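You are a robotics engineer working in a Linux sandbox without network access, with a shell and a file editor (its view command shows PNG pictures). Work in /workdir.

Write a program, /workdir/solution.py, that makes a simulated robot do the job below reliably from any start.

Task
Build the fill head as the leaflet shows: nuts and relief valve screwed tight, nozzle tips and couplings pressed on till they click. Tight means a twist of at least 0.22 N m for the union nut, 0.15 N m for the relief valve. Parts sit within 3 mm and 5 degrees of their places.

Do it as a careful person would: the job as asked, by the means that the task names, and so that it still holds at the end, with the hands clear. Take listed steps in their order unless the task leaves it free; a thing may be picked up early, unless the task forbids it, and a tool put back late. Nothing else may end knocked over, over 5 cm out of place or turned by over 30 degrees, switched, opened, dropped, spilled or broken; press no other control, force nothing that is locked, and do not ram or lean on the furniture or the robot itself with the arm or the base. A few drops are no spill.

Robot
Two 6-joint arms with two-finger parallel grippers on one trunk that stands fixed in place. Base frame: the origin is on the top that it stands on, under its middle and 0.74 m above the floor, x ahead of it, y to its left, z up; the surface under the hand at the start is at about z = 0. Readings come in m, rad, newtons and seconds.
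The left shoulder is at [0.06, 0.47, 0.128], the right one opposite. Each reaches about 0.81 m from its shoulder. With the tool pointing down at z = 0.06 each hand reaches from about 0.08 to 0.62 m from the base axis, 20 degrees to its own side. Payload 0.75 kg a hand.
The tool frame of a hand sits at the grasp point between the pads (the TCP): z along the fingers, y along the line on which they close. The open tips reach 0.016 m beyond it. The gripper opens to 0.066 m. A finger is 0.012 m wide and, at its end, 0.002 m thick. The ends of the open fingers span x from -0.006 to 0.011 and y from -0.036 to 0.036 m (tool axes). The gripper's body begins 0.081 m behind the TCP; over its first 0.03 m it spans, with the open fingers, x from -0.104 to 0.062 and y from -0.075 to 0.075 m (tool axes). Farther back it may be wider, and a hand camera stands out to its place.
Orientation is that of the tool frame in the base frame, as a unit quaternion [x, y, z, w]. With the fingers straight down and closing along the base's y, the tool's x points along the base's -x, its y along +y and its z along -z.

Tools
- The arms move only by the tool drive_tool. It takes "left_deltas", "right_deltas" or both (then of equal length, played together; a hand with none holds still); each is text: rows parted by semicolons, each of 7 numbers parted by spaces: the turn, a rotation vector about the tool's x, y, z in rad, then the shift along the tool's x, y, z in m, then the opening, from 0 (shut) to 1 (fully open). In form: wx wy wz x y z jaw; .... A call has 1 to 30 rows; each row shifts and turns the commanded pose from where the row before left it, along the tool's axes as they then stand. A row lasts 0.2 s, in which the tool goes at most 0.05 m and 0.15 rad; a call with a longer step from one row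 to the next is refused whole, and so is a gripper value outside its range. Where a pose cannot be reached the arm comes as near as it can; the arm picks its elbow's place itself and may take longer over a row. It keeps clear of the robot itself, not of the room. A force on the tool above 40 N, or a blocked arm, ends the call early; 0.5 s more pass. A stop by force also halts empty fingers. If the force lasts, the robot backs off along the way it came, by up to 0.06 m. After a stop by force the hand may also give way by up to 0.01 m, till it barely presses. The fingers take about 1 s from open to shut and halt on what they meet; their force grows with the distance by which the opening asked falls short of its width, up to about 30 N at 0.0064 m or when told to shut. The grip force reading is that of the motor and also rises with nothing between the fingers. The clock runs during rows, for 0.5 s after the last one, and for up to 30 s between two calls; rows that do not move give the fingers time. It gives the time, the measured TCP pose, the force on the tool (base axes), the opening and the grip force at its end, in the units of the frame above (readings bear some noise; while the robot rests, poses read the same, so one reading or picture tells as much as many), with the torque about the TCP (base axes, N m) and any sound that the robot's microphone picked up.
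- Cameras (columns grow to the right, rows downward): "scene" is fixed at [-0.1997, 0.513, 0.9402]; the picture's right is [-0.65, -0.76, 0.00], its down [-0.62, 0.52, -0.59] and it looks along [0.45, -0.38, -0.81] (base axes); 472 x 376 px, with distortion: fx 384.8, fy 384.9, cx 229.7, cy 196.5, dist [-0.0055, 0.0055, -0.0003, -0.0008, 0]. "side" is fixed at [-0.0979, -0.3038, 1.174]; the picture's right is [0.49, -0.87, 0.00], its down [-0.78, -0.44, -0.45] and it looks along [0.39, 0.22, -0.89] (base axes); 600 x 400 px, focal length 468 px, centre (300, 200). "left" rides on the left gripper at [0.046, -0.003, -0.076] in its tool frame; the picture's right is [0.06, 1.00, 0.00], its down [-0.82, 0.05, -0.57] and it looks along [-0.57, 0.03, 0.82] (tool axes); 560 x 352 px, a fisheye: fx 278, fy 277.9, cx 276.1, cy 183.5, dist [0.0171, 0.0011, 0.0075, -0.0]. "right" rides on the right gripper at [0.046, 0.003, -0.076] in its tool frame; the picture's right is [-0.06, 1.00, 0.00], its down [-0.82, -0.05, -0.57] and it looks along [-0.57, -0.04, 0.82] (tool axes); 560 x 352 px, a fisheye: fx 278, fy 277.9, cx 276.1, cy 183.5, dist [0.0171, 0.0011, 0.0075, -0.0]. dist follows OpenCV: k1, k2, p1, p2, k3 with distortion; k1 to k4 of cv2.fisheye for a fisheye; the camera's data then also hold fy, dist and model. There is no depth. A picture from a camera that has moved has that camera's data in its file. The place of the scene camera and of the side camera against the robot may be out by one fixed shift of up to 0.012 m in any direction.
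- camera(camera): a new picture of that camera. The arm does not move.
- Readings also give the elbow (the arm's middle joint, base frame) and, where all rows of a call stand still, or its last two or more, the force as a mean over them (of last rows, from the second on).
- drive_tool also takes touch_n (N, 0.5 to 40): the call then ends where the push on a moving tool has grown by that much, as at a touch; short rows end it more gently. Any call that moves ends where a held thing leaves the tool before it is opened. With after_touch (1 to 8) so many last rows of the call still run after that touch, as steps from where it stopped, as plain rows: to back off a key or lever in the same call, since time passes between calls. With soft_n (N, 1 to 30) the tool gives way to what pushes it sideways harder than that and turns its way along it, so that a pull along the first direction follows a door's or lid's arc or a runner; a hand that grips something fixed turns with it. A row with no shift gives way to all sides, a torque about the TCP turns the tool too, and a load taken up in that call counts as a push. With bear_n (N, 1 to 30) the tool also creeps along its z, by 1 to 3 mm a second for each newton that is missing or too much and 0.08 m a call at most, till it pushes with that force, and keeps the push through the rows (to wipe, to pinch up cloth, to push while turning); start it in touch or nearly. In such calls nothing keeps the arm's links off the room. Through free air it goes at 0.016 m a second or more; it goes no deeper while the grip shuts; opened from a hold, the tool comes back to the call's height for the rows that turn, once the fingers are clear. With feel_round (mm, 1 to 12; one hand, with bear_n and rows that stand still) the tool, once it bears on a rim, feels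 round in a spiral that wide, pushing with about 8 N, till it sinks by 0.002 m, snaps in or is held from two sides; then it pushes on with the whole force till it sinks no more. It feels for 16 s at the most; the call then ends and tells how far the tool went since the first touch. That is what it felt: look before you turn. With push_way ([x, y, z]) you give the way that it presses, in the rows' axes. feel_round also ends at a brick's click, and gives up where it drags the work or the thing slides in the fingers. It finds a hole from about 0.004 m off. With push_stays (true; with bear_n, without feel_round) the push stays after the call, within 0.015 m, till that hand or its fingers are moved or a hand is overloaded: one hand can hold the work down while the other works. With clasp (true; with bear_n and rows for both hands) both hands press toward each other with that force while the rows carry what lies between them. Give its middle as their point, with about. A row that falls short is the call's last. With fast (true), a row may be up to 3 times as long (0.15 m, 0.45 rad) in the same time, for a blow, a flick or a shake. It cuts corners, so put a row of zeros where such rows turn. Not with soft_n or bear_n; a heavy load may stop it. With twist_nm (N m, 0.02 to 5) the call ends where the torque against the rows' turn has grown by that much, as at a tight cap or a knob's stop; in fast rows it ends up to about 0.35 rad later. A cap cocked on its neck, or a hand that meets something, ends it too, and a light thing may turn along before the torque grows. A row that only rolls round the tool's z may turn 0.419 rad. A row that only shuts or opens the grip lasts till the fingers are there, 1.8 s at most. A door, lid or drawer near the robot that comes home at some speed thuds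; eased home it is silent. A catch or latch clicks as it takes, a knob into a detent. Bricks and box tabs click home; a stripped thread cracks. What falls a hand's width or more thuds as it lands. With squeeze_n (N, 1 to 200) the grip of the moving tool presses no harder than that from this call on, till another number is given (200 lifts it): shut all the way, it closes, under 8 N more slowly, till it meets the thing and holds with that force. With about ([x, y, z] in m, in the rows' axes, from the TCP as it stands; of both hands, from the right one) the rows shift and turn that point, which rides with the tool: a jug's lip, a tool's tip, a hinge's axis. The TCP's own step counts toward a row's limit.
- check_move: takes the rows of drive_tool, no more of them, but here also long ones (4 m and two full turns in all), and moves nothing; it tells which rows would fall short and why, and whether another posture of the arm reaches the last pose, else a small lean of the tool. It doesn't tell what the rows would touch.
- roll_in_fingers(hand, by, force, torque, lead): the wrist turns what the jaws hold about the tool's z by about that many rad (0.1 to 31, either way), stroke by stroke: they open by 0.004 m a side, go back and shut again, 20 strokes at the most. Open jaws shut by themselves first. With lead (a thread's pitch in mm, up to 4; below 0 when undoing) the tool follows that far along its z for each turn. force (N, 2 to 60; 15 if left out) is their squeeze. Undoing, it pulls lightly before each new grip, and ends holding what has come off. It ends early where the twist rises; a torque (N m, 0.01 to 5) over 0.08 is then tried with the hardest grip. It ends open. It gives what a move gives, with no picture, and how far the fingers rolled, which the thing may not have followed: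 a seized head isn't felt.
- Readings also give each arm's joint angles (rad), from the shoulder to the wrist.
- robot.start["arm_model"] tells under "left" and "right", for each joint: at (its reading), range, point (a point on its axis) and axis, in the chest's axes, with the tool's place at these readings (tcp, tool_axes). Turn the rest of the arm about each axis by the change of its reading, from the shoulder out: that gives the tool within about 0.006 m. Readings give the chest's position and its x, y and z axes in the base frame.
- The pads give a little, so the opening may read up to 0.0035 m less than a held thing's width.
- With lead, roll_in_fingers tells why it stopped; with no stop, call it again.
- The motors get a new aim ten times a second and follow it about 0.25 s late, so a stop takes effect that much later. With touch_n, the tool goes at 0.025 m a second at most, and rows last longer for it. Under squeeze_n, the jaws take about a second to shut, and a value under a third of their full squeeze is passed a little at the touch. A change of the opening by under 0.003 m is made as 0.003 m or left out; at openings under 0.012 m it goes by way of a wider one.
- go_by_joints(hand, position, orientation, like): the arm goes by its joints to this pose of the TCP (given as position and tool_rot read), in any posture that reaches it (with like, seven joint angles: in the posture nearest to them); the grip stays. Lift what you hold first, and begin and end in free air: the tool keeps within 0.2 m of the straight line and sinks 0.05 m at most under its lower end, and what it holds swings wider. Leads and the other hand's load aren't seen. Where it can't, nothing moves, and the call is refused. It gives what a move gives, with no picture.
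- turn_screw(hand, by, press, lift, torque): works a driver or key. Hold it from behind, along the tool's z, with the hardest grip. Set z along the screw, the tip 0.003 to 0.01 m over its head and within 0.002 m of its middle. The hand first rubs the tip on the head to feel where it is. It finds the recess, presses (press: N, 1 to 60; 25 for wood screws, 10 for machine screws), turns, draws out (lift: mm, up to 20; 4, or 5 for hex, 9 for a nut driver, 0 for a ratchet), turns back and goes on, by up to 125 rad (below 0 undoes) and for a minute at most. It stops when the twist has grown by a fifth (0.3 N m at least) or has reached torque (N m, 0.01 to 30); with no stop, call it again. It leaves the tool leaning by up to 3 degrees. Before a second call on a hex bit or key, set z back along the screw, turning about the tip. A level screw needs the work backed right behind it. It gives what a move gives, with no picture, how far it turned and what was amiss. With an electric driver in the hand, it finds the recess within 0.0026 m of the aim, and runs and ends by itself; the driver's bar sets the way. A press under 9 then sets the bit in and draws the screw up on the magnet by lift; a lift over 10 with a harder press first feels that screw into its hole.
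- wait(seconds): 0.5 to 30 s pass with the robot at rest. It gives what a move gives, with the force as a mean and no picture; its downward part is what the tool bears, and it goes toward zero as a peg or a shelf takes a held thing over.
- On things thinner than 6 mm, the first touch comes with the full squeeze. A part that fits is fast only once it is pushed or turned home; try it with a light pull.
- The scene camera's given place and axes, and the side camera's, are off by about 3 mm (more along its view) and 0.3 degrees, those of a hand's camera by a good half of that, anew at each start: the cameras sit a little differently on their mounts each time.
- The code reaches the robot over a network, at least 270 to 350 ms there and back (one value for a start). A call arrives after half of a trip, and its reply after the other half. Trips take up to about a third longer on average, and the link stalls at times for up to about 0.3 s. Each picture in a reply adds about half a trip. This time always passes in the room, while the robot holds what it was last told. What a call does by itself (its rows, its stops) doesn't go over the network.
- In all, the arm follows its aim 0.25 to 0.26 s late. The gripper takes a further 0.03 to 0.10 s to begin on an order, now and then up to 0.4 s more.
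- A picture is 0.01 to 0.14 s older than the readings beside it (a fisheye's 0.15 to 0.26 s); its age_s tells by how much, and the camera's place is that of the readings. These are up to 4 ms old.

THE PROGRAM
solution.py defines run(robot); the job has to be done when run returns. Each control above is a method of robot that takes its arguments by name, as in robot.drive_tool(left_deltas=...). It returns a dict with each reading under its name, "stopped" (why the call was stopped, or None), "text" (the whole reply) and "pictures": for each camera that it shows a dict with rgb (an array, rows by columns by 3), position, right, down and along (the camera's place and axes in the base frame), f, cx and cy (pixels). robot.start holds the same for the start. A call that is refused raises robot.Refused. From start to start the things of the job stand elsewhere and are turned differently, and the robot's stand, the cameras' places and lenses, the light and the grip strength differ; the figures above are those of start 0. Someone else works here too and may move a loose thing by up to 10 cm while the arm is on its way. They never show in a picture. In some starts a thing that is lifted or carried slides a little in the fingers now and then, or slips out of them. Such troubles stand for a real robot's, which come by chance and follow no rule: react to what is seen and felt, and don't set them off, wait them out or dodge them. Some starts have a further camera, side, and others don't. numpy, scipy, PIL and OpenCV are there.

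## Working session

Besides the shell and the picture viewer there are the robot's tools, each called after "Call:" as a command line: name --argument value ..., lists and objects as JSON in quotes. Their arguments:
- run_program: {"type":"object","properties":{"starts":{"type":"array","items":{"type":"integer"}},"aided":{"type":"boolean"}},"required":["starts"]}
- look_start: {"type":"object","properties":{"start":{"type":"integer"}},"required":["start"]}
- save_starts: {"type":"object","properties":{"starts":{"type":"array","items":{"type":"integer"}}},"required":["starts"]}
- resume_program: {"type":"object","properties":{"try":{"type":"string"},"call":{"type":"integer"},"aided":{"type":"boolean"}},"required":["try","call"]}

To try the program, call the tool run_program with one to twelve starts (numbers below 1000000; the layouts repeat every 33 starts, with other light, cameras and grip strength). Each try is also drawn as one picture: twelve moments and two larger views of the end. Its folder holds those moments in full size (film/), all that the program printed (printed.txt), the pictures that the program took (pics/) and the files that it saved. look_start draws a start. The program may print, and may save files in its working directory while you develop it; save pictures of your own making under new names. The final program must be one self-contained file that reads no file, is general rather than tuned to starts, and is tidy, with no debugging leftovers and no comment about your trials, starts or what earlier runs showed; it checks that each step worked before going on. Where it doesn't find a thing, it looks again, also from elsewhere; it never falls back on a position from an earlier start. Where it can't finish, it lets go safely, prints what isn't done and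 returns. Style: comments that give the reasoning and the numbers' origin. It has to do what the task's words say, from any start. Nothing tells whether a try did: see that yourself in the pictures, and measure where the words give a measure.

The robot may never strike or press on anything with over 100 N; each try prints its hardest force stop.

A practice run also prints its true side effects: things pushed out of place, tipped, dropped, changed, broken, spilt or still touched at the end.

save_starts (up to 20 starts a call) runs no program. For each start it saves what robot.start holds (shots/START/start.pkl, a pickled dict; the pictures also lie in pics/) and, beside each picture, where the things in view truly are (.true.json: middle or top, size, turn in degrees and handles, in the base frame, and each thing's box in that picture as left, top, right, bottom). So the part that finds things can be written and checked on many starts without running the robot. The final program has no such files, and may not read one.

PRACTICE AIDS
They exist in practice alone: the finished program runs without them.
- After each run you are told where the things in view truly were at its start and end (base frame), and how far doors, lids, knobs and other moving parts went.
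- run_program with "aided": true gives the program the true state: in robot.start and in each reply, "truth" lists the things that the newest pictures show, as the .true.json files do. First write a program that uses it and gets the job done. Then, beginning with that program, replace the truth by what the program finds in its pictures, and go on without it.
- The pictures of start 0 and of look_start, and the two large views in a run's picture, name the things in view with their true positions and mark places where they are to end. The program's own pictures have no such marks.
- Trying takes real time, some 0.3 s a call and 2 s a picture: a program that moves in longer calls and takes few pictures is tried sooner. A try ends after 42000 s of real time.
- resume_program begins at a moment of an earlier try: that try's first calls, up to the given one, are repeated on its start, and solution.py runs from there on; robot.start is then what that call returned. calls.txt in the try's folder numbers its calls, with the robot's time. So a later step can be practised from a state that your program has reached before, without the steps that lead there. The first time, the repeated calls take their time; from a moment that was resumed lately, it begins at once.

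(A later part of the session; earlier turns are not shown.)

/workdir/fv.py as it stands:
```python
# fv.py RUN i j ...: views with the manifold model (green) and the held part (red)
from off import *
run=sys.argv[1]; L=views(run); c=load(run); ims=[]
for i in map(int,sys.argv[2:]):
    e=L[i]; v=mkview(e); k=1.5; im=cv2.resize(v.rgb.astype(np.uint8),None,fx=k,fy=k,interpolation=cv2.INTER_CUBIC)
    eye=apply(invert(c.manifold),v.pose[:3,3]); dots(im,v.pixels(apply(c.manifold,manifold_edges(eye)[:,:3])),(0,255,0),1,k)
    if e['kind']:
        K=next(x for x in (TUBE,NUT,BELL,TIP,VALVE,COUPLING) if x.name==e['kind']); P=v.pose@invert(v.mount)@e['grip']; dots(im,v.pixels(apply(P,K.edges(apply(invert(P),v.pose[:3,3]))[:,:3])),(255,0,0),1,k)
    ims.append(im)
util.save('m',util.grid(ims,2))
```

View /workdir/v/m.png

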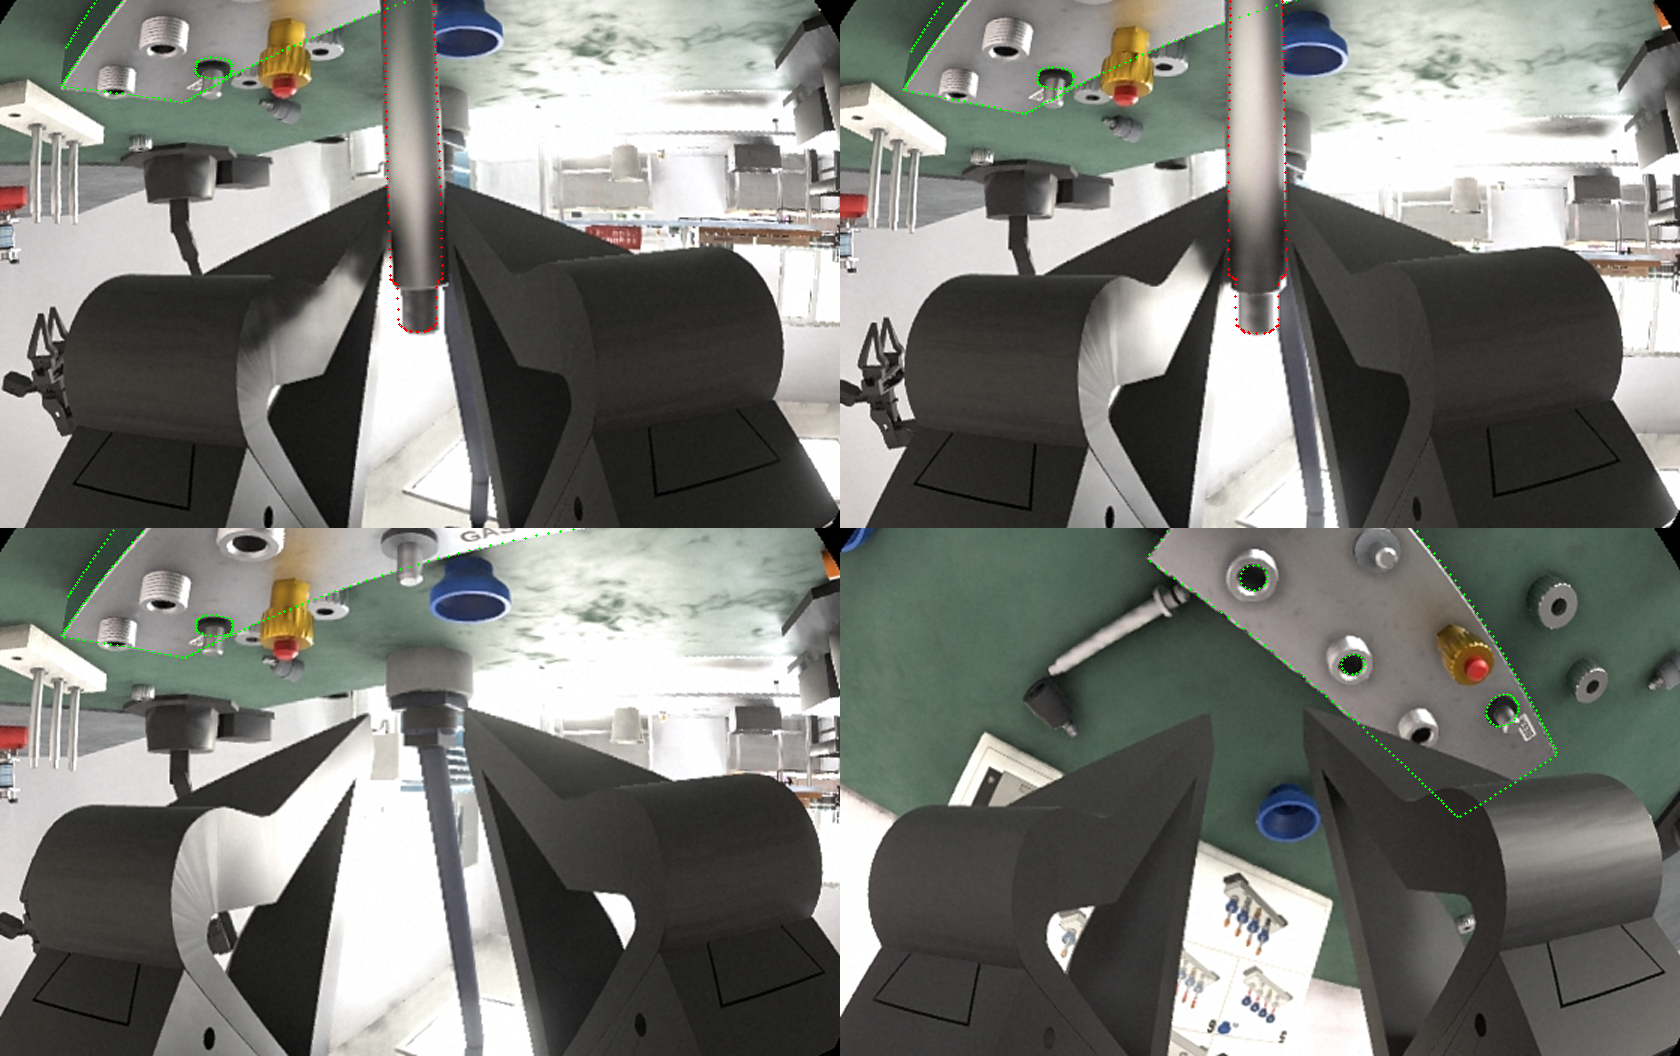

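```bash
cd /workdir && cat > tl.py <<'EOF'
# insert attempts by kind and lean
import sys,re,glob,collections
T=collections.defaultdict(list)
for f in sorted(sum((glob.glob('runs/%s*/trace.txt'%p) for p in sys.argv[2:]),[])):
    cur=[];way=None
    def flush():
        global cur
        if cur: T[way].append(len(cur))
        cur=[]
    for l in open(f):
        if l.startswith('WAY'):
            flush(); w=l.split(']')[-1].split('(')[0].strip(); way=w[1:]
        if l.startswith('SINK') and 'of -1.0' not in l and sys.argv[1] in l: cur.append(1)
    flush()
for k in sorted(T,key=lambda k:float(k) if re.fullmatch(r'-?\d+',k) else 999): print(k,len(T[k]),sorted(collections.Counter(T[k]).items()))
EOF
for k in "fill tube" "union nut" "bell" "valve" "nozzle" "coupling"; do echo "== $k"; python tl.py "$k" 045 047 048 049 050; done; awk '/DONE fill tube 2/,/STOCK 666/' runs/050_start54/trace.txt | grep -v "ask\|perched\| n0 " | cut -c1-130 | awk '/WAY fill tube 1 \[ 98/,0' | head -44
```

```text
== fill tube
-62 4 [(1, 2), (6, 1), (10, 1)]
-52 4 [(1, 4)]
-45 8 [(1, 7), (7, 1)]
-37 24 [(1, 19), (2, 4), (6, 1)]
-25 37 [(1, 35), (2, 1), (6, 1)]
-12 84 [(1, 80), (2, 4)]
52 1 [(1, 1)]
62 1 [(1, 1)]
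== union nut
-45 6 [(1, 6)]
-37 17 [(1, 17)]
-25 110 [(1, 107), (2, 3)]
37 22 [(1, 21), (2, 1)]
52 1 [(1, 1)]
== bell
-52 1 [(1, 1)]
-12 38 [(1, 34), (2, 3), (10, 1)]
0 100 [(1, 93), (2, 5), (3, 1), (4, 1)]
12 4 [(1, 2), (2, 2)]
25 13 [(1, 7), (2, 3), (3, 2), (5, 1)]
37 1 [(1, 1)]
== valve
-62 21 [(1, 17), (2, 3), (6, 1)]
-52 8 [(1, 6), (3, 2)]
52 6 [(1, 6)]
62 5 [(1, 3), (2, 1), (4, 1)]
== nozzle
-12 29 [(1, 28), (6, 1)]
0 125 [(1, 123), (2, 2)]
12 3 [(1, 3)]
25 1 [(1, 1)]
== coupling
-12 10 [(1, 8), (2, 1), (3, 1)]
0 65 [(1, 54), (2, 9), (3, 1), (4, 1)]
```

```bash
cd /workdir && awk '/DONE fill tube 2/,/STOCK 666/' runs/050_start54/trace.txt | grep -v "ask\|perched\| n0 " | cut -c1-130 | awk '/SINK fill tube -4.3/,0' | head -48; awk '/STOCK 666/,/STOCK 749/' runs/050_start54/trace.txt | grep -v "ask\| n0 " | grep -v "part [^f]" | head -16 | cut -c1-130
```

```text
SINK fill tube -4.3 of -1.0 F3
  545 1146s r [  99 -185   16] off [-1.2 -0.2 -0.6] w21.6 g0 F [0 1 3] Mz 0.01 
  546 1148s r [  98 -184   60] off [-0.5  0.8  0.1] w21.6 g0 F [ 0 -2 -5] Mz 0.05 
    v172 sight_manifold n13 sh0.81 q0.81 d [-0.3 -0.2 -0.2] ax [ 0.1  0.  -0. ]
    v172 fit_of n26 sh0.57 q0.49 d [ -2.7 -11.7   0. ] ax [ 0.1 -0.  -0.2]
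    v172 fit_of n6 sh0.24 q0.27 d [ 11.5 -19.5   0.1] ax [-17.9  19.1   0.1]
    v172 fit_of n24 sh0.49 q0.42 d [ 26.6 -11.2  -0.2] ax [-29.9   7.7   0.2]
    v172 fit_of n26 sh0.57 q0.49 d [ -2.7 -11.7   0. ] ax [ 0.1 -0.  -0.2]
    v172 fit_of n19 sh0.39 q0.35 d [-16.2  -9.8   0.1] ax [20.5  7.1 -0.2]
    v172 fit_of n3 sh0.07 q0.10 d [-15.2 -24.7  -0.1] ax [16.3 17.9 -0. ]
    v172 fit_of n7 sh0.32 q0.29 d [-14.7  27.4  -0. ] ax [ 15.4 -17.3  -0.1]
    v172 fit_of n14 sh0.29 q0.29 d [-23.2   9.   -0.3] ax [20.7 -7.1  0.2]
    v172 fit_of n14 sh0.28 q0.31 d [ 4.7 -0.1 -0.1] ax [-7.9  0.5  0.1]
    v172 fit_of n11 sh0.29 q0.30 d [10.9  9.   0.1] ax [-17.   -6.5  -0.1]
    v172 fit_of n7 sh0.26 q0.24 d [14.8 25.7  0.3] ax [-17.5 -18.8  -0.1]
WAY fill tube 1 [  98. -230.    8.] l62(3.3+1.7)
  548 1155s r [ 302 -602  272] off [ 2.4 -1.8  2.1] w21.6 g0 F [ 0  0 -5] Mz 0.02 
  550 1163s l [  97 -195   55] off [-0.6  0.9 -1.8] w22.5 g0 F [ 1 -3  3] Mz 0.03 
    v173 sight_manifold n14 sh0.70 q0.69 d [ 0.9 -0.3  1. ] ax [-0.2  0.  -0. ]
    v173 fit_of n67 sh0.72 q0.58 d [-0.3  3.2 -5.3] ax [0.  0.  0.8]
  552 1167s l [  97 -196   22] off [-1.1 -0.8  1.7] w22.5 g0 F [-1 -2  2] Mz -0.01 
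  553 1168s l [  97 -195   21] off [-0.4  0.6  0.6] w22.5 g0 F [ 0 -1  8] Mz -0.06 
  554 1170s l [  97 -195   21] off [-0.4  0.5  4.6] w22.5 g0 F [ 0 -1 14] Mz -0.13 
  555 1171s l [  95 -195   21] off [-2.4 -0.   4.4] w10.6 g33 F [0 3 8] Mz 0.02 
  556 1174s l [  96 -195   54] off [-1.3 -0.2 -2.2] w10.6 g33 F [ 1  0 -6] Mz 0.00 
    v174 held n92 q0.59/0.50 pad [-3.5 -0.2 -1. ] lean 1.0 
  559 1183s l [347  33 165] off [ 5.  -0.1  0.6] w10.6 g32 F [1 0 3] Mz -0.20 
  560 1184s l [344  34 151] off [ 1.6  0.9 -2.6] w10.6 g33 F [ 4 -2  2] Mz -0.20 
    v175 sight_manifold n150 sh0.81 q0.68 d [ 0.9 -1.3  1.7] ax [-0.2  0.4 -0. ]
    v175 held n78 q0.44/0.55 
  562 1187s l [340  33 157] off [-2.3 -0.3  2.6] w10.6 g33 F [1 0 2] Mz -0.13 
  563 1188s l [341  33 154] off [-1.3 -0.9 -0.5] w10.6 g33 F [ 2 -1  3] Mz -0.18 
  564 1190s l [341  32 155] off [-1.4 -1.   0.9] w10.6 g33 F [-2  1  2] Mz 0.00 
  565 1192s l [343  35 156] off [0.8 1.8 1.6] w10.6 g33 F [ 1 -1  3] Mz -0.19 
  566 1194s l [344  34 155] off [1.8 0.7 0.7] w10.6 g33 F [ 1 -1  3] Mz -0.08 
  567 1195s l [341  33 152] off [-0.7 -0.3 -2.2] w10.6 g33 F [ 1 -1  1] Mz -0.15 
  568 1197s l [342  35 155] off [0.3 1.2 0.8] w10.6 g33 F [ 0 -1  2] Mz -0.16 
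  569 1199s l [341  33 154] off [-1.3 -0.4 -0.2] w10.6 g32 F [ 1 -1  2] Mz -0.22 
  570 1200s l [342  34 154] off [ 0.1  0.7 -0.5] w10.6 g33 F [-3  3  1] Mz 0.08 
    v176 sight_manifold n153 sh0.79 q0.65 d [-0.1  0.   0.1] ax [ 0.  0. -0.]
    v176 held n81 q0.45/0.51 
  572 1203s l [343  34 156] off [0.7 0.8 1.4] w10.6 g33 F [1 0 3] Mz -0.19 
  573 1205s l [342  32 155] off [ 0.1 -0.9  0.5] w10.6 g33 F [-1  1  2] Mz -0.06 
  574 1206s l [341  33 152] off [-0.8 -0.3 -1.7] w10.6 g33 F [ 0 -1  2] Mz -0.24 
  575 1208s l [341  34 153] off [-1.1  1.  -1.3] w10.6 g33 F [ 2 -1  2] Mz -0.19 
  576 1210s l [342  32 154] off [ 0.5 -0.9  0.3] w10.6 g33 F [ 1 -1  3] Mz -0.25 
  577 1212s l [342  31 154] off [ 0.1 -2.6  0.3] w10.6 g33 F [1 1 3] Mz -0.09 
  578 1213s l [341  34 152] off [-0.8  1.1 -2.2] w10.6 g33 F [ 2 -1  1] Mz -0.24 
STOCK 666 1414s cpu 76 mem 277 views 180..215 missing [] rack 1 leaflet 2
   part fill tube [325.  36. 102.] tilt 19 shade 1.00
WAY fill tube 1 [325.  36. 102.] l-12(1.0+0.5)
  667 1426s l [321  48 183] off [-2.2 -1.  -0. ] w21.9 g0 F [2 1 3] Mz -0.06 
    v216 sight_manifold n200 sh0.86 q0.75 d [ 0.  -0.7 -0.2] ax [ 0.   0.1 -0. ]
    v216 fit_of n41 sh0.36 q0.35 d [-2.6 -3.9  3.2] ax [-1.8  3.3 -1.4]
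  669 1429s l [319  50 148] off [1.1 0.2 0.8] w21.9 g0 F [ 0 -1  4] Mz -0.11 
  670 1431s l [317  50 148] off [-0.5 -0.   0.2] w21.9 g0 F [ 1 -1  4] Mz -0.13 
  671 1432s l [317  50 143] off [-0.4 -0.1 -0.4] w21.9 g0 F [ 0 -1  4] Mz -0.08 
  672 1434s l [318  50 142] off [-0.1  0.3 -1.5] w0.0 g26 F [0 1 3] Mz -0.10 
TROUBLE the fingers didn't close on the fill tube < take bring step assemble run
=== checkpoint 672 trouble
  673 1435s l [318  50 142] off [ 0.3  0.1 -1.9] w22.1 g0 F [0 1 2] Mz -0.01 
  674 1437s l [319  49 181] off [ 1.1 -0.9 -1.6] w22.1 g0 F [ 1 -2 -6] Mz 0.05 
  675 1442s l [300 602 269] off [ 0.2  2.  -1.4] w22.1 g0 F [7 3 2] Mz -0.04 
  676 1449s l [240 201 229] off [ 0.3  1.1 -0.8] w65.8 g0 F [0 2 2] Mz 0.06 
```

```bash
cd /workdir && grep -A22 "^  578 " runs/050_start54/trace.txt | grep -v "perched" | cut -c1-130; python fv.py 050_start54 174 176 177 216
```

```text
  578 1213s l [341  34 152] off [-0.8  1.1 -2.2] w10.6 g33 F [ 2 -1  1] Mz -0.24 
  579 1215s l [342  34 153] off [ 0.3  1.1 -0.8] w10.6 g33 F [-5  3  1] Mz 0.03 
  580 1216s l [343  33 156] off [ 0.6 -0.   2.2] w10.6 g33 F [1 0 2] Mz -0.15 
  581 1218s l [343  34 149] off [0.5 0.5 0.2] w10.6 g33 F [2 0 3] Mz -0.21 
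  582 1219s l [342  34 142] off [0.3 1.  0.4] w10.6 g32 F [-2  1  3] Mz -0.16 
  583 1221s l [343  34 142] off [0.8 1.1 7. ] w10.6 g33 F [ 4 -1  9] Mz -0.24 
SINK fill tube 3.4 of 0.0 F9
  584 1222s l [344  35 137] off [1.7 1.7 1.7] w21.4 g0 F [1 0 4] Mz -0.12 
    v177 sight_manifold n170 sh0.69 q0.56 d [ 0.5  0.  -0.1] ax [-0. -0. -0.]
    v177 gauge n62 sh0.45 q0.36 d [1.1 0.8 1.9] ax [-0.1 -0.3 -0. ]
GAUGE fill tube 1 [1.1 0.8 5.4] ax [-0.1 -0.3]
  586 1225s l [345  35 165] off [1.6 0.1 1.1] w21.4 g0 F [ 0 -1 -5] Mz 0.17 
TROUBLE the fill tube 1 is stuck above its seat < step assemble run run <module>
=== checkpoint 586 trouble
  587 1231s l [335  23 186] off [ 0.5 -0.7  0.8] w21.4 g0 F [  7 -12   3] Mz -0.01 
    v178 sight_manifold n89 sh0.64 q0.59 d [ 0.  -0.9  0.3] ax [-0.   0.1 -0. ]
  589 1234s l [334  24 156] off [-0.   0.5  0.9] w21.4 g0 F [ 1 -1  5] Mz 0.05 
    v179 sight_manifold n74 sh0.56 q0.55 d [ 0.7  0.2 -0. ] ax [-0. -0. -0.]
    v179 gauge n36 sh0.27 q0.28 d [ 0.3  1.  -2. ] ax [-0.8  0.3 -0. ]
TROUBLE the fill tube 1 isn't seen on its seat < gauge inspect recover assemble run
```

View /workdir/v/m.png

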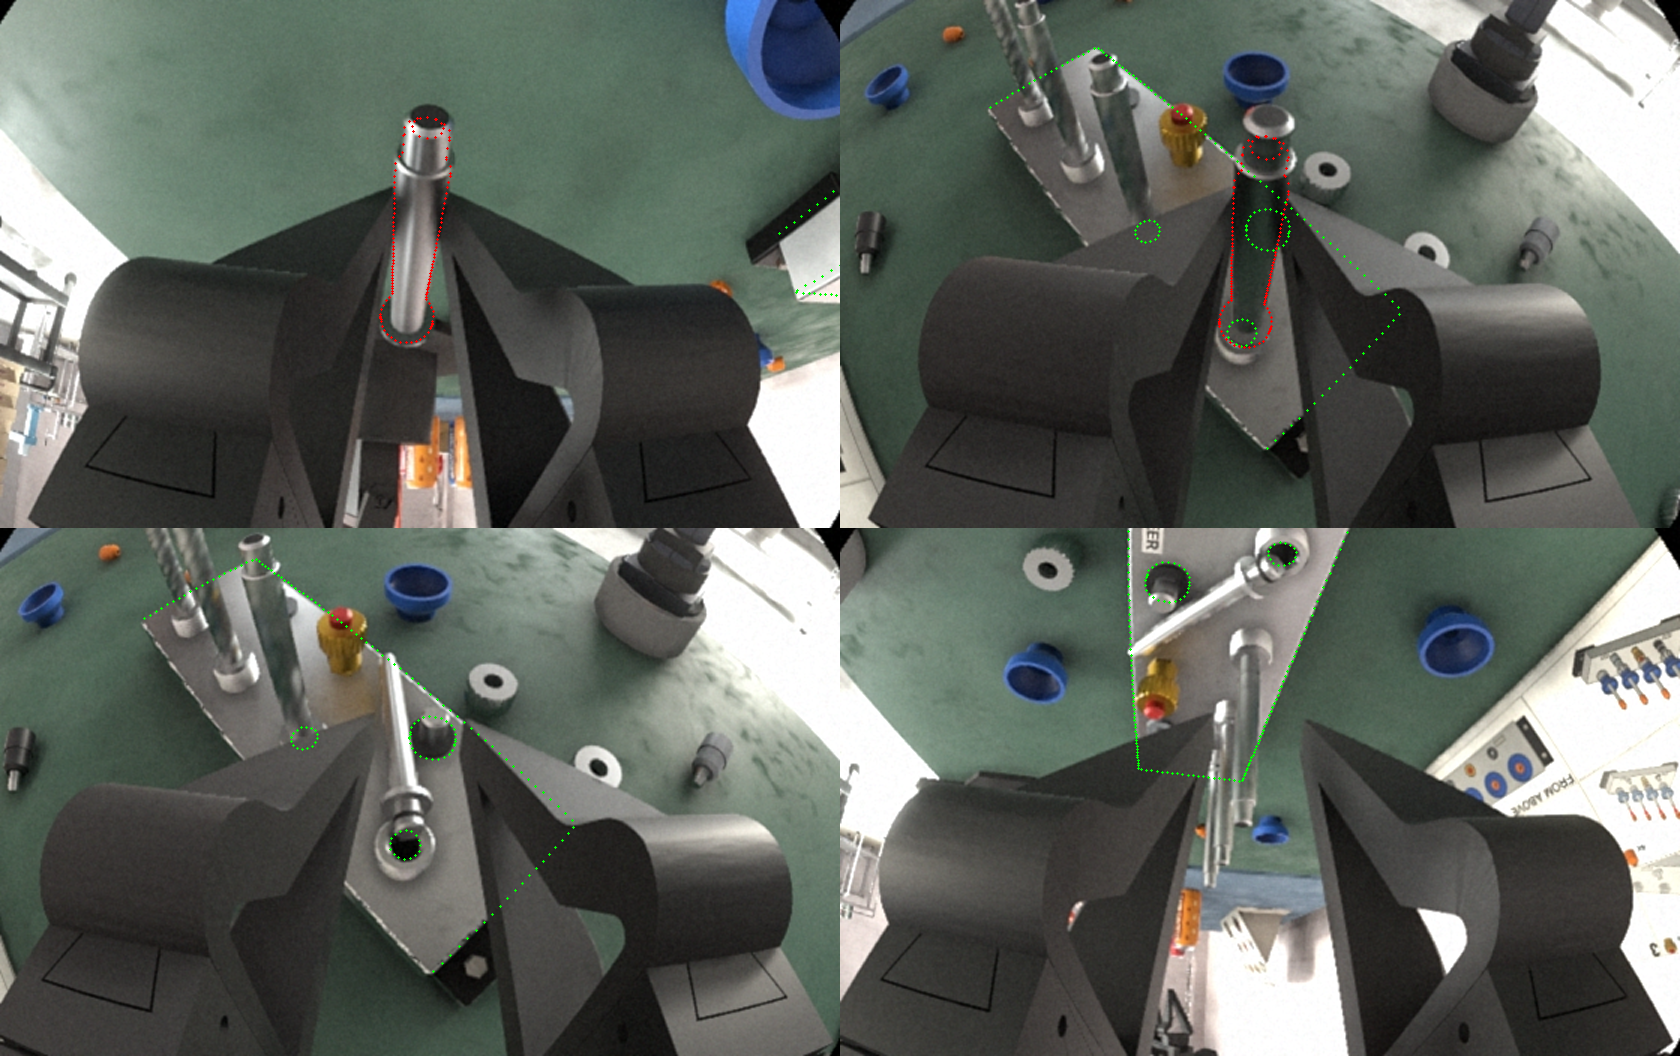

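```bash
cd /workdir
sed -n 1,200p src/30_camera.py | awk '/^class View/,0'; cat off.py
```

```text
class View:
    """One fisheye picture. pose is the camera's in the room, mount its pose in the tool."""

    def __init__(self, picture, pose, mount, width, table_tint):
        self.rgb = picture["rgb"].astype(np.float32)
        self.focal = np.array([picture["f"], picture.get("fy", picture["f"])])
        self.centre = np.array([picture["cx"], picture["cy"]])
        self.bend = np.r_[np.asarray(picture["dist"])[::-1], 1.0]
        self.pose, self.mount, self.table_tint = pose, mount, table_tint
        rows, columns = self.rgb.shape[:2]
        # The lens leaves the corners black, and an edge needs some pixels on both sides.
        self.lit = np.zeros((rows, columns), np.uint8)
        self.lit[4:-4, 4:-4] = 1
        v, u = np.mgrid[:rows, :columns]
        self.lit[np.hypot(u - columns / 2, v - rows / 2) > 0.53 * columns] = 0
        self.free = self.lit.copy()
        for side in (1, -1):
            self.blank(self.cover([apply(pose @ invert(mount), finger_corners(width, side))]))

    def cover(self, pieces):
        """The pixels that these convex bodies, each given by corners in the room, cover."""
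        mask = np.zeros_like(self.lit)
        for corners in pieces:
            if len(corners) < 20:       # the lens bends long edges
                s = np.linspace(0, 0.5, 5)[:, None, None, None]
                corners = (corners[:, None] * s + corners * (1 - s)).reshape(-1, 3)
            cv2.fillConvexPoly(mask, cv2.convexHull(np.round(8 * self.pixels(corners)).astype(np.int32)), 1, shift=3)
        return mask

    def blank(self, mask, margin=2):
        self.free[cv2.dilate(mask, np.ones((2 * margin + 1,) * 2, np.uint8)) > 0] = 0

    def tint(self):
        """How much greener than red, and than blue, each pixel is, whatever its brightness."""
        level = np.log(cv2.GaussianBlur(self.rgb, (0, 0), 0.7) + 8)
        return level[..., 1:2] - level[..., ::2]

    def foreign(self):
        """0 where a pixel has the table's green, 1 where it is grey or of another colour."""
        return np.clip(((self.table_tint - self.tint()) / [0.2, 0.3]).max(-1), 0, 1)

    def project(self, points):
        r = np.hypot(points[..., 0], points[..., 1]) + 1e-12
        theta = np.minimum(np.arctan2(r, points[..., 2]), 1.7)
        return points[..., :2] * (theta * np.polyval(self.bend, theta ** 2) / r)[..., None] * self.focal + self.centre

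    def pixels(self, points):
        """Where points of the room show in the picture."""
        return self.project(apply(invert(self.pose), points))

    def shows(self, uv, mask=None):
        mask = self.free if mask is None else mask
        u, v = np.moveaxis(np.clip(np.round(uv), 0, np.array(mask.shape[::-1]) - 1).astype(int), -1, 0)
        return mask[v, u] > 0


class Fit:
    """The pose of a model that best explains the picture, given a guess and its spread.

    guess is the model's pose in the camera, covariance that of a twist in the model's axes,
    and edges_from(eye) lists the edges to be seen from a point given in those axes.
    """

    NOISE = 3.0      # grey levels a pixel: a weaker step may be the grain of the picture

    def __init__(self, view, guess, covariance, edges_from, mask=None):
        self.view, self.guess, self.edges_from, self.mask = view, guess, edges_from, mask
        self.prior = np.linalg.inv(covariance)
        self.twist, self.covariance, self.pose = np.zeros(6), covariance, guess
        self.matched, self.share, self.quality, self.merit = 0, 0.0, 0.0, -np.inf
        edges, uv, normals, slopes = self.in_view(guess)
        self.count = len(edges)
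        if len(edges) < 8:
            return
        doubt = np.sqrt(np.percentile(np.einsum("ni,ij,nj->n", slopes, covariance, slopes), 80))
        if doubt < 1.5:
            self.refine(np.zeros(6), (4, 3, 2))
            return
        for start in self.starts(edges, normals, covariance, doubt):
            self.refine(start, (np.clip(doubt, 4, 12), np.clip(doubt / 2, 3, 6), 3, 2, 2))

    def in_view(self, pose):
        """The visible edge samples, their pixels and normals, and how a twist moves them."""
        edges = self.edges_from(invert(pose)[:3, 3])
        uv = self.view.project(apply(pose, edges[:, :3]))
        seen = self.view.shows(uv, self.mask)
        edges, uv = edges[seen], uv[seen]
        points = edges[:, :3]
        flow = (self.view.project(apply(pose, points[:, None] + 1e-5 * np.eye(3))) - uv[:, None]) / 1e-5
        normals = unit(np.einsum("ni,nij->nj", edges[:, 3:6], flow))[:, ::-1] * [1, -1]
        shift = np.einsum("nij,nj->ni", flow, normals)
        side = np.where((shift * edges[:, 6:9]).sum(1, keepdims=True) < 0, -1, 1)
        return edges, uv, normals * side, np.c_[np.cross(points, shift), shift] * side

    @staticmethod
    def strength(change, colour):
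        """How strongly a change of colour (inner minus outer side) is of the wanted kind."""
        return np.where(colour.any(-1), (change * colour).sum(-1), np.maximum(norm(change) / 1.7, change @ NOT_GREEN))

    def starts(self, edges, normals, covariance, doubt, tries=1500):
        """The few best of many poses drawn from the spread, judged on a blurred picture."""
        blur = float(np.clip(doubt / 4, 1, 5))
        image = cv2.GaussianBlur(self.view.rgb, (0, 0), blur)
        every = slice(None, None, max(1, len(edges) // 70))
        edges, normals = edges[every], normals[every]
        twists = np.random.default_rng(0).normal(0, 1.2, (tries, 6)) @ np.linalg.cholesky(covariance).T
        turns = Rotation.from_rotvec(twists[:, :3]).as_matrix()
        uv = self.view.project(apply(self.guess, edges[:, :3] @ turns.transpose(0, 2, 1) + twists[:, None, 3:]))
        step = self.strength(sample(image, uv - blur * normals) - sample(image, uv + blur * normals), edges[:, 9:])
        score = np.where(self.view.shows(uv, self.mask), np.tanh(step / 25), 0.2).sum(1)
        return [np.zeros(6)] + list(twists[np.argsort(-score)[:4]])

    def search(self, uv, normals, colour, reach):
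        """The offset along each normal of the best edge within reach, and its strength."""
        s = np.arange(-round(reach) - 1, round(reach) + 1.1, 0.5)
        line = uv[:, None] + normals[:, None] * s[:, None]
        across = normals[:, None, ::-1] * [1, -1]
        values = sum(sample(self.view.rgb, line + k * across) for k in (-1, 0, 1)) / 3
        change = cv2.GaussianBlur(values[:, :-2] - values[:, 2:], (5, 1), 1.0)
        step, s, k = self.strength(change, colour[:, None]), s[1:-1], np.arange(len(uv))
        peak = (step[:, 1:-1] >= step[:, :-2]) & (step[:, 1:-1] > step[:, 2:])
        merit = np.sqrt(np.maximum(step[:, 1:-1], 0)) * peak * np.exp(-0.5 * (s[1:-1] / reach) ** 2)
        i = merit.argmax(1) + 1
        before, top, after = step[k, i - 1], step[k, i], step[k, i + 1]
        fine = np.clip(0.5 * (before - after) / np.minimum(before - 2 * top + after, -1e-6), -1, 1)
        return s[i] + 0.5 * fine, top * peak[k, i - 1]

    def refine(self, twist, reaches):
        pose = self.guess @ from_twist(twist)
        for reach in reaches:
            edges, uv, normals, slopes = self.in_view(pose)
            if len(edges) < 8:
                return
            offset, step = self.search(uv, normals, edges[:, 9:], reach)
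            # Samples scatter by 0.3 pixel, and neighbours share their errors.
            trust = np.clip(step / self.NOISE - 1, 0, 1) / (0.3 ** 2 * (1 + len(edges) / 25))
            move = np.zeros(6)
            for softness in np.geomspace(reach, max(0.9, reach / 4), 5):
                weight = trust / (1 + ((offset - slopes @ move) / softness) ** 2) ** 2
                information = slopes.T @ (slopes * weight[:, None]) + self.prior
                move = np.linalg.solve(information, slopes.T @ (weight * offset) - self.prior @ twist)
            pose = pose @ from_twist(move)
            twist = to_twist(invert(self.guess) @ pose)
        miss = offset - slopes @ move
        quality = np.tanh(step / (3 * self.NOISE)) * np.exp(-0.5 * (miss / 0.7) ** 2)
        merit = (quality - 0.25).sum() - 0.5 * twist @ self.prior @ twist
        if merit > self.merit:
            good = (abs(miss) < 1) & (step > 1.5 * self.NOISE)
            self.merit, self.matched, self.share, self.quality = merit, good.sum(), good.mean(), quality.mean()
            self.twist, self.pose, self.covariance = twist, pose, np.linalg.inv(information)

    def correct(self, covariance, sensitivity=np.eye(6)):
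        """The change and the new covariance of a state that had this share in the guess and its spread."""
        gain = covariance @ sensitivity.T @ self.prior
        return gain @ self.twist, covariance - gain @ (np.linalg.inv(self.prior) - self.covariance) @ gain.T

    def surprise(self):
        """How many standard deviations the pose found lies from the guess."""
        return np.sqrt(self.twist @ self.prior @ self.twist)


# offline: restore a checkpoint without a robot
from dv import *
import lib,glob
class Dummy: n=0
ASKS=[]
def _allows(self,path): ASKS.append(1); return min(map(self.berth,path))>0.004
Arm.allows=_allows
def load(run,n=None):
    class U(pickle.Unpickler):
        def persistent_load(self,k): return Dummy() if k=='ROBOT' else getattr(lib,k)
        def find_class(self,m,k): return getattr(lib,k) if m in('<run_path>','__main__') else super().find_class(m,k)
    f=sorted(glob.glob('runs/%s/ck_%s*'%(run,'' if n is None else '*'+n if isinstance(n,str) else '%04d'%n)))[-1 if n is None else 0]
    c=U(open(f,'rb')).load(); c.__class__=Job; c.__dict__.setdefault('failures',Counter()); return c
def views(run): return pickle.load(open('runs/%s/log.pkl'%run,'rb'))['log']
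def lean_of(h): return '%d' % round(np.degrees(h.style.lean)) + ('/%d/%.1f' % (np.degrees(h.style.skew), h.style.share) if h.style.share else '')
def sh(c,st):
    t=time.time(); o=[]
    for arm in c.arms:
        o.append(arm.side[0]+': '+' '.join('%s(%.1f,az%d)'%(lean_of(h),h.cost,np.degrees(heading(h.tool[:3,2]+1e-3*-h.tool[:3,0]))) for l in sorted(STYLES) if (h:=st.hold(arm,l))))
    print('   ',*o,'%.1fs'%(time.time()-t))
def ws(way): return 'NONE' if not way else ' > '.join('%s%s(%.1f+%.1f)%s'%(l.take.arm.side[0],lean_of(l.take),l.take.cost,l.give.cost,'' if l is way[-1] else '@'+(l.goal.seat.name[-1] if l.goal.seat else '%.2f,%.2f'%tuple(l.goal.pose[:2,3]))) for l in way)
def dry(c,show=lambda w:True):
    for seat in c.seats:
        if seat.done: continue
        t=time.time(); cand=c.candidates(seat); note=''
        if not cand: print('  ',seat.name,'no candidate'); continue
        for k in range(3):
            p,w=next(((p,w) for p in cand if (w:=c.way(p,seat))),(cand[0],None))
            if w: break
            try: b,leg=c.next_leg(seat)
            except Trouble: break
            note+=' CLEAR %s %s %s;'%(b.shape.name,np.round(b.middle()*1e3),ws([leg])); b.pose=leg.goal.pose
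        if not w or note or show(w): print('  ',seat.name,note,np.round(p.middle()*1e3),ws(w),'%.1fs'%(time.time()-t))
        p.pose,p.state,seat.part=c.seat_pose(seat),'fitted',p
```

```bash
cd /workdir && cat src/35_plan.py; cat t28.py
```

```text
# --------------------------------------------------------------------------
# Finding things: the pictures are laid over each other in a plan of the table.
# --------------------------------------------------------------------------

class Plan:
    """The table from above, at the height of the parts' middles, averaged over the views."""

    STEP, HEIGHT = 2 * MM, 14 * MM

    def __init__(self, views, known, low=(-0.08, -0.74), high=(0.72, 0.64)):
        self.low = np.array(low)
        x, y = np.meshgrid(*(np.arange(a, b, self.STEP) for a, b in zip(low, high)), indexing="ij")
        self.points = np.stack([x, y, 0 * x + self.HEIGHT], -1)
        total = np.zeros(x.shape + (5,))
        for view in views:
            hidden = view.cover([piece for body in known for piece in body.pieces()])
            uv = view.pixels(self.points)
            # Views from straight above have the least parallax.
            weight = unit(view.pose[:3, 3] - self.points)[..., 2] ** 6 * view.shows(uv, view.free > hidden)
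            layers = np.dstack([view.rgb, view.foreign(), np.ones(hidden.shape)]).astype(np.float32)
            total += weight[..., None] * np.dstack([sample(layers[..., :4], uv), np.ones(x.shape)])
        self.seen = total[..., 4] > 0.03
        mean = total / (total[..., 4:] + 1e-6)
        self.rgb, foreign = mean[..., :3], mean[..., 3]
        # Glare pales the table; what is not table stands out from that.
        glare = cv2.medianBlur(np.uint8(255 * np.minimum(foreign, 0.6) * self.seen), 51) / 255
        self.taken = self.seen & (foreign > 0.55 + 0.4 * glare)

    def cells(self, points):
        return np.clip(np.round((points[..., :2] - self.low) / self.STEP), 0, np.array(self.seen.shape) - 1).astype(np.int32)

    def relief(self, bodies):
        """The height of the highest of these bodies over each cell."""
        heights = np.zeros(self.seen.shape, np.float32)
        for piece in sorted((piece for body in bodies for piece in body.pieces()), key=lambda piece: piece[:, 2].max()):
            cv2.fillConvexPoly(heights, cv2.convexHull(self.cells(piece[:, :2])[:, ::-1].copy()), float(piece[:, 2].max()))
        return heights

    def blobs(self, least):
        """The masks of the things in the plan, less their parts that are narrower than least."""
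        holes, _ = label(~self.taken)
        solid = self.taken | (np.bincount(holes.ravel())[holes] * self.STEP ** 2 < 900 * MM ** 2)
        disc = cv2.getStructuringElement(cv2.MORPH_ELLIPSE, (round(least / self.STEP) | 1,) * 2)
        labels, count = label(cv2.morphologyEx(np.uint8(solid), cv2.MORPH_OPEN, disc, borderValue=0))
        return [blob for k in range(count) if (blob := labels == k + 1).sum() * self.STEP ** 2 > 130 * MM ** 2]

    def strike(self, pose, length, width):
        """Leave a rectangle out of the further search."""
        inside = (abs(apply(invert(pose), self.points)[..., :2]) < np.array([length, width]) / 2 + self.STEP).all(-1)
        self.seen[inside] = self.taken[inside] = False

    def rectangle(self, blob):
        """The pose (x along its length) and the sides of the least rectangle round a blob."""
        corners = cv2.boxPoints(cv2.minAreaRect(np.float32(self.points[blob][:, :2])))
        short, long = sorted(corners[[1, 3]] - corners[0], key=norm)
        return frame(rot_z(heading(long)), np.r_[corners.mean(0), 0]), norm(long), norm(short)

    def hue(self, blob):
        """The name of a blob's colour, judged against the table round it."""
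        table = np.median(self.rgb[binary_dilation(blob, iterations=12) & self.seen & ~self.taken], 0)
        colour = np.median(self.rgb[binary_erosion(blob)], 0)
        red, _, blue = np.log((colour + 8) / (colour[1] + 8)) - np.log((table + 8) / (table[1] + 8)) - [0.23, 0, 0.13]
        return "blue" if blue - red > 0.45 else "grey" if red - blue < 0.45 else "brass" if red < -0.55 * blue else "orange"

    def apart(self, blob):
        """Whether bare table is seen round most of a blob."""
        ring = binary_dilation(np.pad(blob, 4), iterations=4) & ~binary_dilation(np.pad(blob, 4))
        return np.pad(self.seen & ~self.taken, 4)[ring].mean() > 0.4

    def guesses(self, blob, kind):
        """The resting poses of this kind of part, with how well each one's outline matches the blob."""
        points = self.points[blob][:, :2]
        centre = points.mean(0)
        cells = tuple(np.clip(np.round((points - centre) / self.STEP).astype(int) + 40, 0, 80).T)
        for rest, yaw in kind.attitudes(24):
            template, offset = silhouette(kind, rest, yaw)
            shared = template[cells].sum()
            yield shared / (template.sum() + len(points) - shared), kind.resting(rest, yaw, centre - offset)


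@lru_cache(None)
def silhouette(kind, rest, yaw):
    """A part from above in the plan's cells, centred, and its centre's offset from the part's middle."""
    def draw(middle):
        fine = np.zeros((324, 324), np.float32)
        for piece in Body(kind, kind.resting(rest, yaw, middle)).pieces():
            cv2.fillConvexPoly(fine, cv2.convexHull(np.int32(np.round(piece[:, 1::-1] * 4 / Plan.STEP + 161.5))), 1)
        return fine
    offset = (np.argwhere(draw(np.zeros(2))).mean(0) - 161.5) * Plan.STEP / 4
    return cv2.resize(draw(-offset), (81, 81), interpolation=cv2.INTER_AREA), offset


def best_views(views, point, count):
    """The views that show this point from nearest and most steeply, the best one first."""
    def worth(view):
        sight = view.pose[:3, 3] - point
        ring = circle_edge(point, 20 * MM, ANY, 8)[:, :3]
        return view.shows(view.pixels(ring)).mean() ** 3 * unit(sight)[2] ** 2 / norm(sight)
    return sorted(views, key=worth, reverse=True)[:count]


def clarity(body, views, others, shift=2.5 * MM):
    """How clearly, from 0 to 1, the views show a body about where it is thought to be. They also correct its pose."""
    middle, covariance, found, expected = body.middle(), body.doubt(shift), 0, 0
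    near = [other for other in others if other is not body and other.distance(middle[None])[0] < 0.12]
    for view in best_views(views, middle, 5):
        # Away from the manifold, a picture's own pose is out by a millimetre or so.
        fit = Fit(view, invert(view.pose) @ body.pose, covariance + spread(*[3e-3] * 3, *[1 * MM] * 3),
                  unhidden(body.edges, body.pose, near))
        found, expected = found + fit.quality * fit.count, expected + fit.count
        if fit.matched >= 10 and fit.share > 0.5:
            twist, covariance = fit.correct(covariance)
            body.pose = body.pose @ from_twist(twist)
    return found / (expected + 20)


def shade_of(part, views):
    """A part's brightness against the rest of the picture, which is mostly table."""
    axis = apply(part.pose, np.linspace(0.1, 0.6, 6)[:, None] * part.shape.length * Z)
    return np.median([sample(view.rgb, view.pixels(axis)).mean(1) / np.median(view.rgb[view.free > 0].mean(1))
                      for view in best_views(views, part.middle(), 5)])


def identify(plan, blob, kinds, views, others):
    """The parts of these kinds, in resting poses, that a blob may be; each with its clarity."""
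    hue = plan.hue(blob)
    guesses = sorted(((match, kind, pose) for kind in kinds if kind.hue == hue for match, pose in plan.guesses(blob, kind)),
                     key=lambda guess: -guess[0])
    parts, matches = [], []
    for match, kind, pose in guesses:
        if match < max(0.4, guesses[0][0] - 0.15) or len(parts) == 5:
            break
        if not any(kind is other.shape and pose[:3, 2] @ other.pose[:3, 2] > 0.92 for other in parts):
            parts.append(Part(kind, pose))
            matches.append(match)
    # A black part's edges are faint on the dark table, but its blob tells: a true one matches by 0.8, a shadow by 0.5.
    return [(clarity(part, views, others) + 0.6 * max(match - 0.6, 0), part) for match, part in zip(matches, parts)]


@lru_cache(None)
def sketches(kind, lying):
    """48 of a part's edge samples, counted from its middle, for eyes in its x-z plane every 15 degrees from its axis."""
    middle = kind.length / 2 * Z
    found = [kind.edges(middle + 0.3 * rot_y(angle) @ Z, lying) for angle in np.linspace(0.02, np.pi - 0.02, 13)]
    return np.float32([moved_edges(frame(at=-middle), edges[np.linspace(0, len(edges) - 1, 48).astype(int)]) for edges in found])


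class Rummage:
    """The search for a part that has fallen against or onto other things, so that it has no blob of its own.

    Thousands of poses in which it could rest are judged by their edges; the best are varied and judged again.
    """

    def __init__(self, plan, views, known, flat):
        self.plan, self.views, self.known, self.flat = plan, views, known, flat
        self.relief, self.rng = plan.relief(known), np.random.default_rng(0)
        labels, _ = label(binary_erosion(plan.taken & ~binary_dilation(self.relief > 0, iterations=3)))
        # What is larger than a heap of parts, or runs out of the plan, is the floor beyond the table.
        small = np.bincount(labels.ravel()) * plan.STEP ** 2 < 0.006
        small[np.r_[labels[1], labels[-2], labels[:, 1], labels[:, -2]]] = False
        spots = binary_dilation(small[labels], iterations=5) | binary_dilation(plan.relief(flat) > 0, iterations=12)
        spots = plan.points[spots & (self.relief < 0.1)]
        tiles = np.floor(spots[:, :2] / 0.08)
        self.tiles = [spots[(tiles == tile).all(1)] for tile in np.unique(tiles, axis=0)]

    def settle(self, kind, rest, draws):
        """The middles and axes of parts, drawn as (x, y, yaw), that have sunk as low as the relief lets them."""
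        tipping = 7 * kind.length * np.linspace(-1, 1, 15) if np.sin(rest) > 0.1 else np.zeros(1)
        sine, cosine = np.sin(rest + tipping)[:, None], np.cos(rest + tipping)[:, None]
        radius, height = (kind.rings - [0, kind.length / 2]).T
        way = np.c_[np.cos(draws[:, 2]), np.sin(draws[:, 2])]
        cells = self.plan.cells(draws[:, None, None, :2] + way[:, None, None] * (height * sine + radius * cosine)[..., None])
        levels = (self.relief[cells[..., 0], cells[..., 1]] - height * cosine + radius * sine).max(2)
        lowest = levels.argmin(1)
        return np.c_[draws[:, :2], levels.min(1)], np.c_[way * sine[lowest], cosine[lowest]]

    def unexplained(self, view):
        """The pixels that show neither a known thing nor the outline of one of the flat ones."""
        mask = view.cover([piece for body in self.known if body not in self.flat for piece in body.pieces()])
        for body in self.flat:
            mask |= cv2.morphologyEx(view.cover(body.pieces()), cv2.MORPH_GRADIENT, np.ones((3, 3), np.uint8))
        return view.free > cv2.dilate(mask, np.ones((7, 7), np.uint8))

    @staticmethod
    def glance(view, mask, edges, middles, axes, blur):
        """How strongly a blurred picture shows the edges of each of these poses."""
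        sight = unit(view.pose[:3, 3] - middles)
        across = unit(np.cross(axes, sight))
        turns = np.float32(np.stack([np.cross(across, axes), across, axes], 1))
        edges = edges[np.round(np.arccos((sight * axes).sum(1).clip(-1, 1)) * 12 / np.pi).astype(int)]
        inner, outer = (view.pixels((edges[..., :3] + side * blur * MM * edges[..., 6:9]) @ turns + middles[:, None])
                        for side in (-1, 1))
        image = cv2.GaussianBlur(view.rgb, (0, 0), 0.7 * blur)
        step = Fit.strength(sample(image, inner) - sample(image, outer), edges[..., 9:])
        return np.where(view.shows(outer, mask), np.tanh(step / 20), 0.15).mean(1)

    def best_in(self, spots, kind, rest):
        lying, views = bool(np.sin(rest) > 0.1), best_views(self.views, spots.mean(0), 3)
        masks, count = [self.unexplained(view) for view in views], 100 + len(spots) * (1 + int(50 * kind.length) * lying)
        draws = np.c_[self.rng.choice(spots, count)[:, :2], self.rng.uniform(-np.pi, np.pi, count)]
        for blur in (3, 2, 1.3, 1):
            middles, axes = self.settle(kind, rest, draws)
            score = np.mean([self.glance(*each, sketches(kind, lying), middles, axes, blur) for each in zip(views, masks)], 0)
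            best = np.argsort(-score)[:20]
            draws = np.repeat(draws[best], 30, 0) + self.rng.normal(0, blur * MM, (600, 3)) * [0.7, 0.7, 1.5 / kind.length]
            draws[::4, 2] += np.pi
        return score[best[0]], Part(kind, along(axes[best[0]], middles[best[0]] - axes[best[0]] * kind.length / 2))

    def find(self, kind):
        """The likeliest parts of this kind, each with its clarity."""
        found = [self.best_in(spots, kind, rest) for spots in self.tiles for rest in {0, *kind.rests}]
        # The best of so many poses looks fair by chance, so it has to be clearer than a part with a blob of its own.
        return [((score + clarity(part, self.views, self.known)) / 2 - 0.1, part)
                for score, part in sorted(found, key=lambda each: -each[0])[:8]]
# stock after the drops
from t27 import *
for spec in sys.argv[1:]:
    run,k=spec.split(':'); c=load(run,'survey'); c.parts=[]; c.rack=[Rack(r.pose) for r in c.rack]; L=views(run); a,b=stocks(run)[int(k)]
    V=[mkview(L[i]) for i in range(a,b+1)]; rec={}; _c=lib.clarity; rum=[]; _f=Rummage.find
    def cl(body,*a,**k): v=_c(body,*a,**k); rec[id(body)]=v; return v
    def fi(s,kind): r=_f(s,kind); rum.extend(r); rec.update({id(p):v for v,p in r}); return r
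    lib.clarity=cl; Rummage.find=fi; t=time.time(); c.take_stock(V,.44); lib.clarity=_c; Rummage.find=_f
    print(run,'%.0fs'%(time.time()-t),'missing',[k.name for k in c.missing()]); R=[p for v,p in rum]
    print('   ',*['%s%.2f%s'%(ps(p),rec[id(p)],'*'*(p in R)) for p in c.parts if p in R or p.shape is TUBE and tilt(p)>9 or rec[id(p)]<.6])
    print('    rejected',*['%s%.2f'%(ps(p),v) for v,p in sorted(rum,key=lambda e:-e[0]) if p not in c.parts][:5],flush=True)
```

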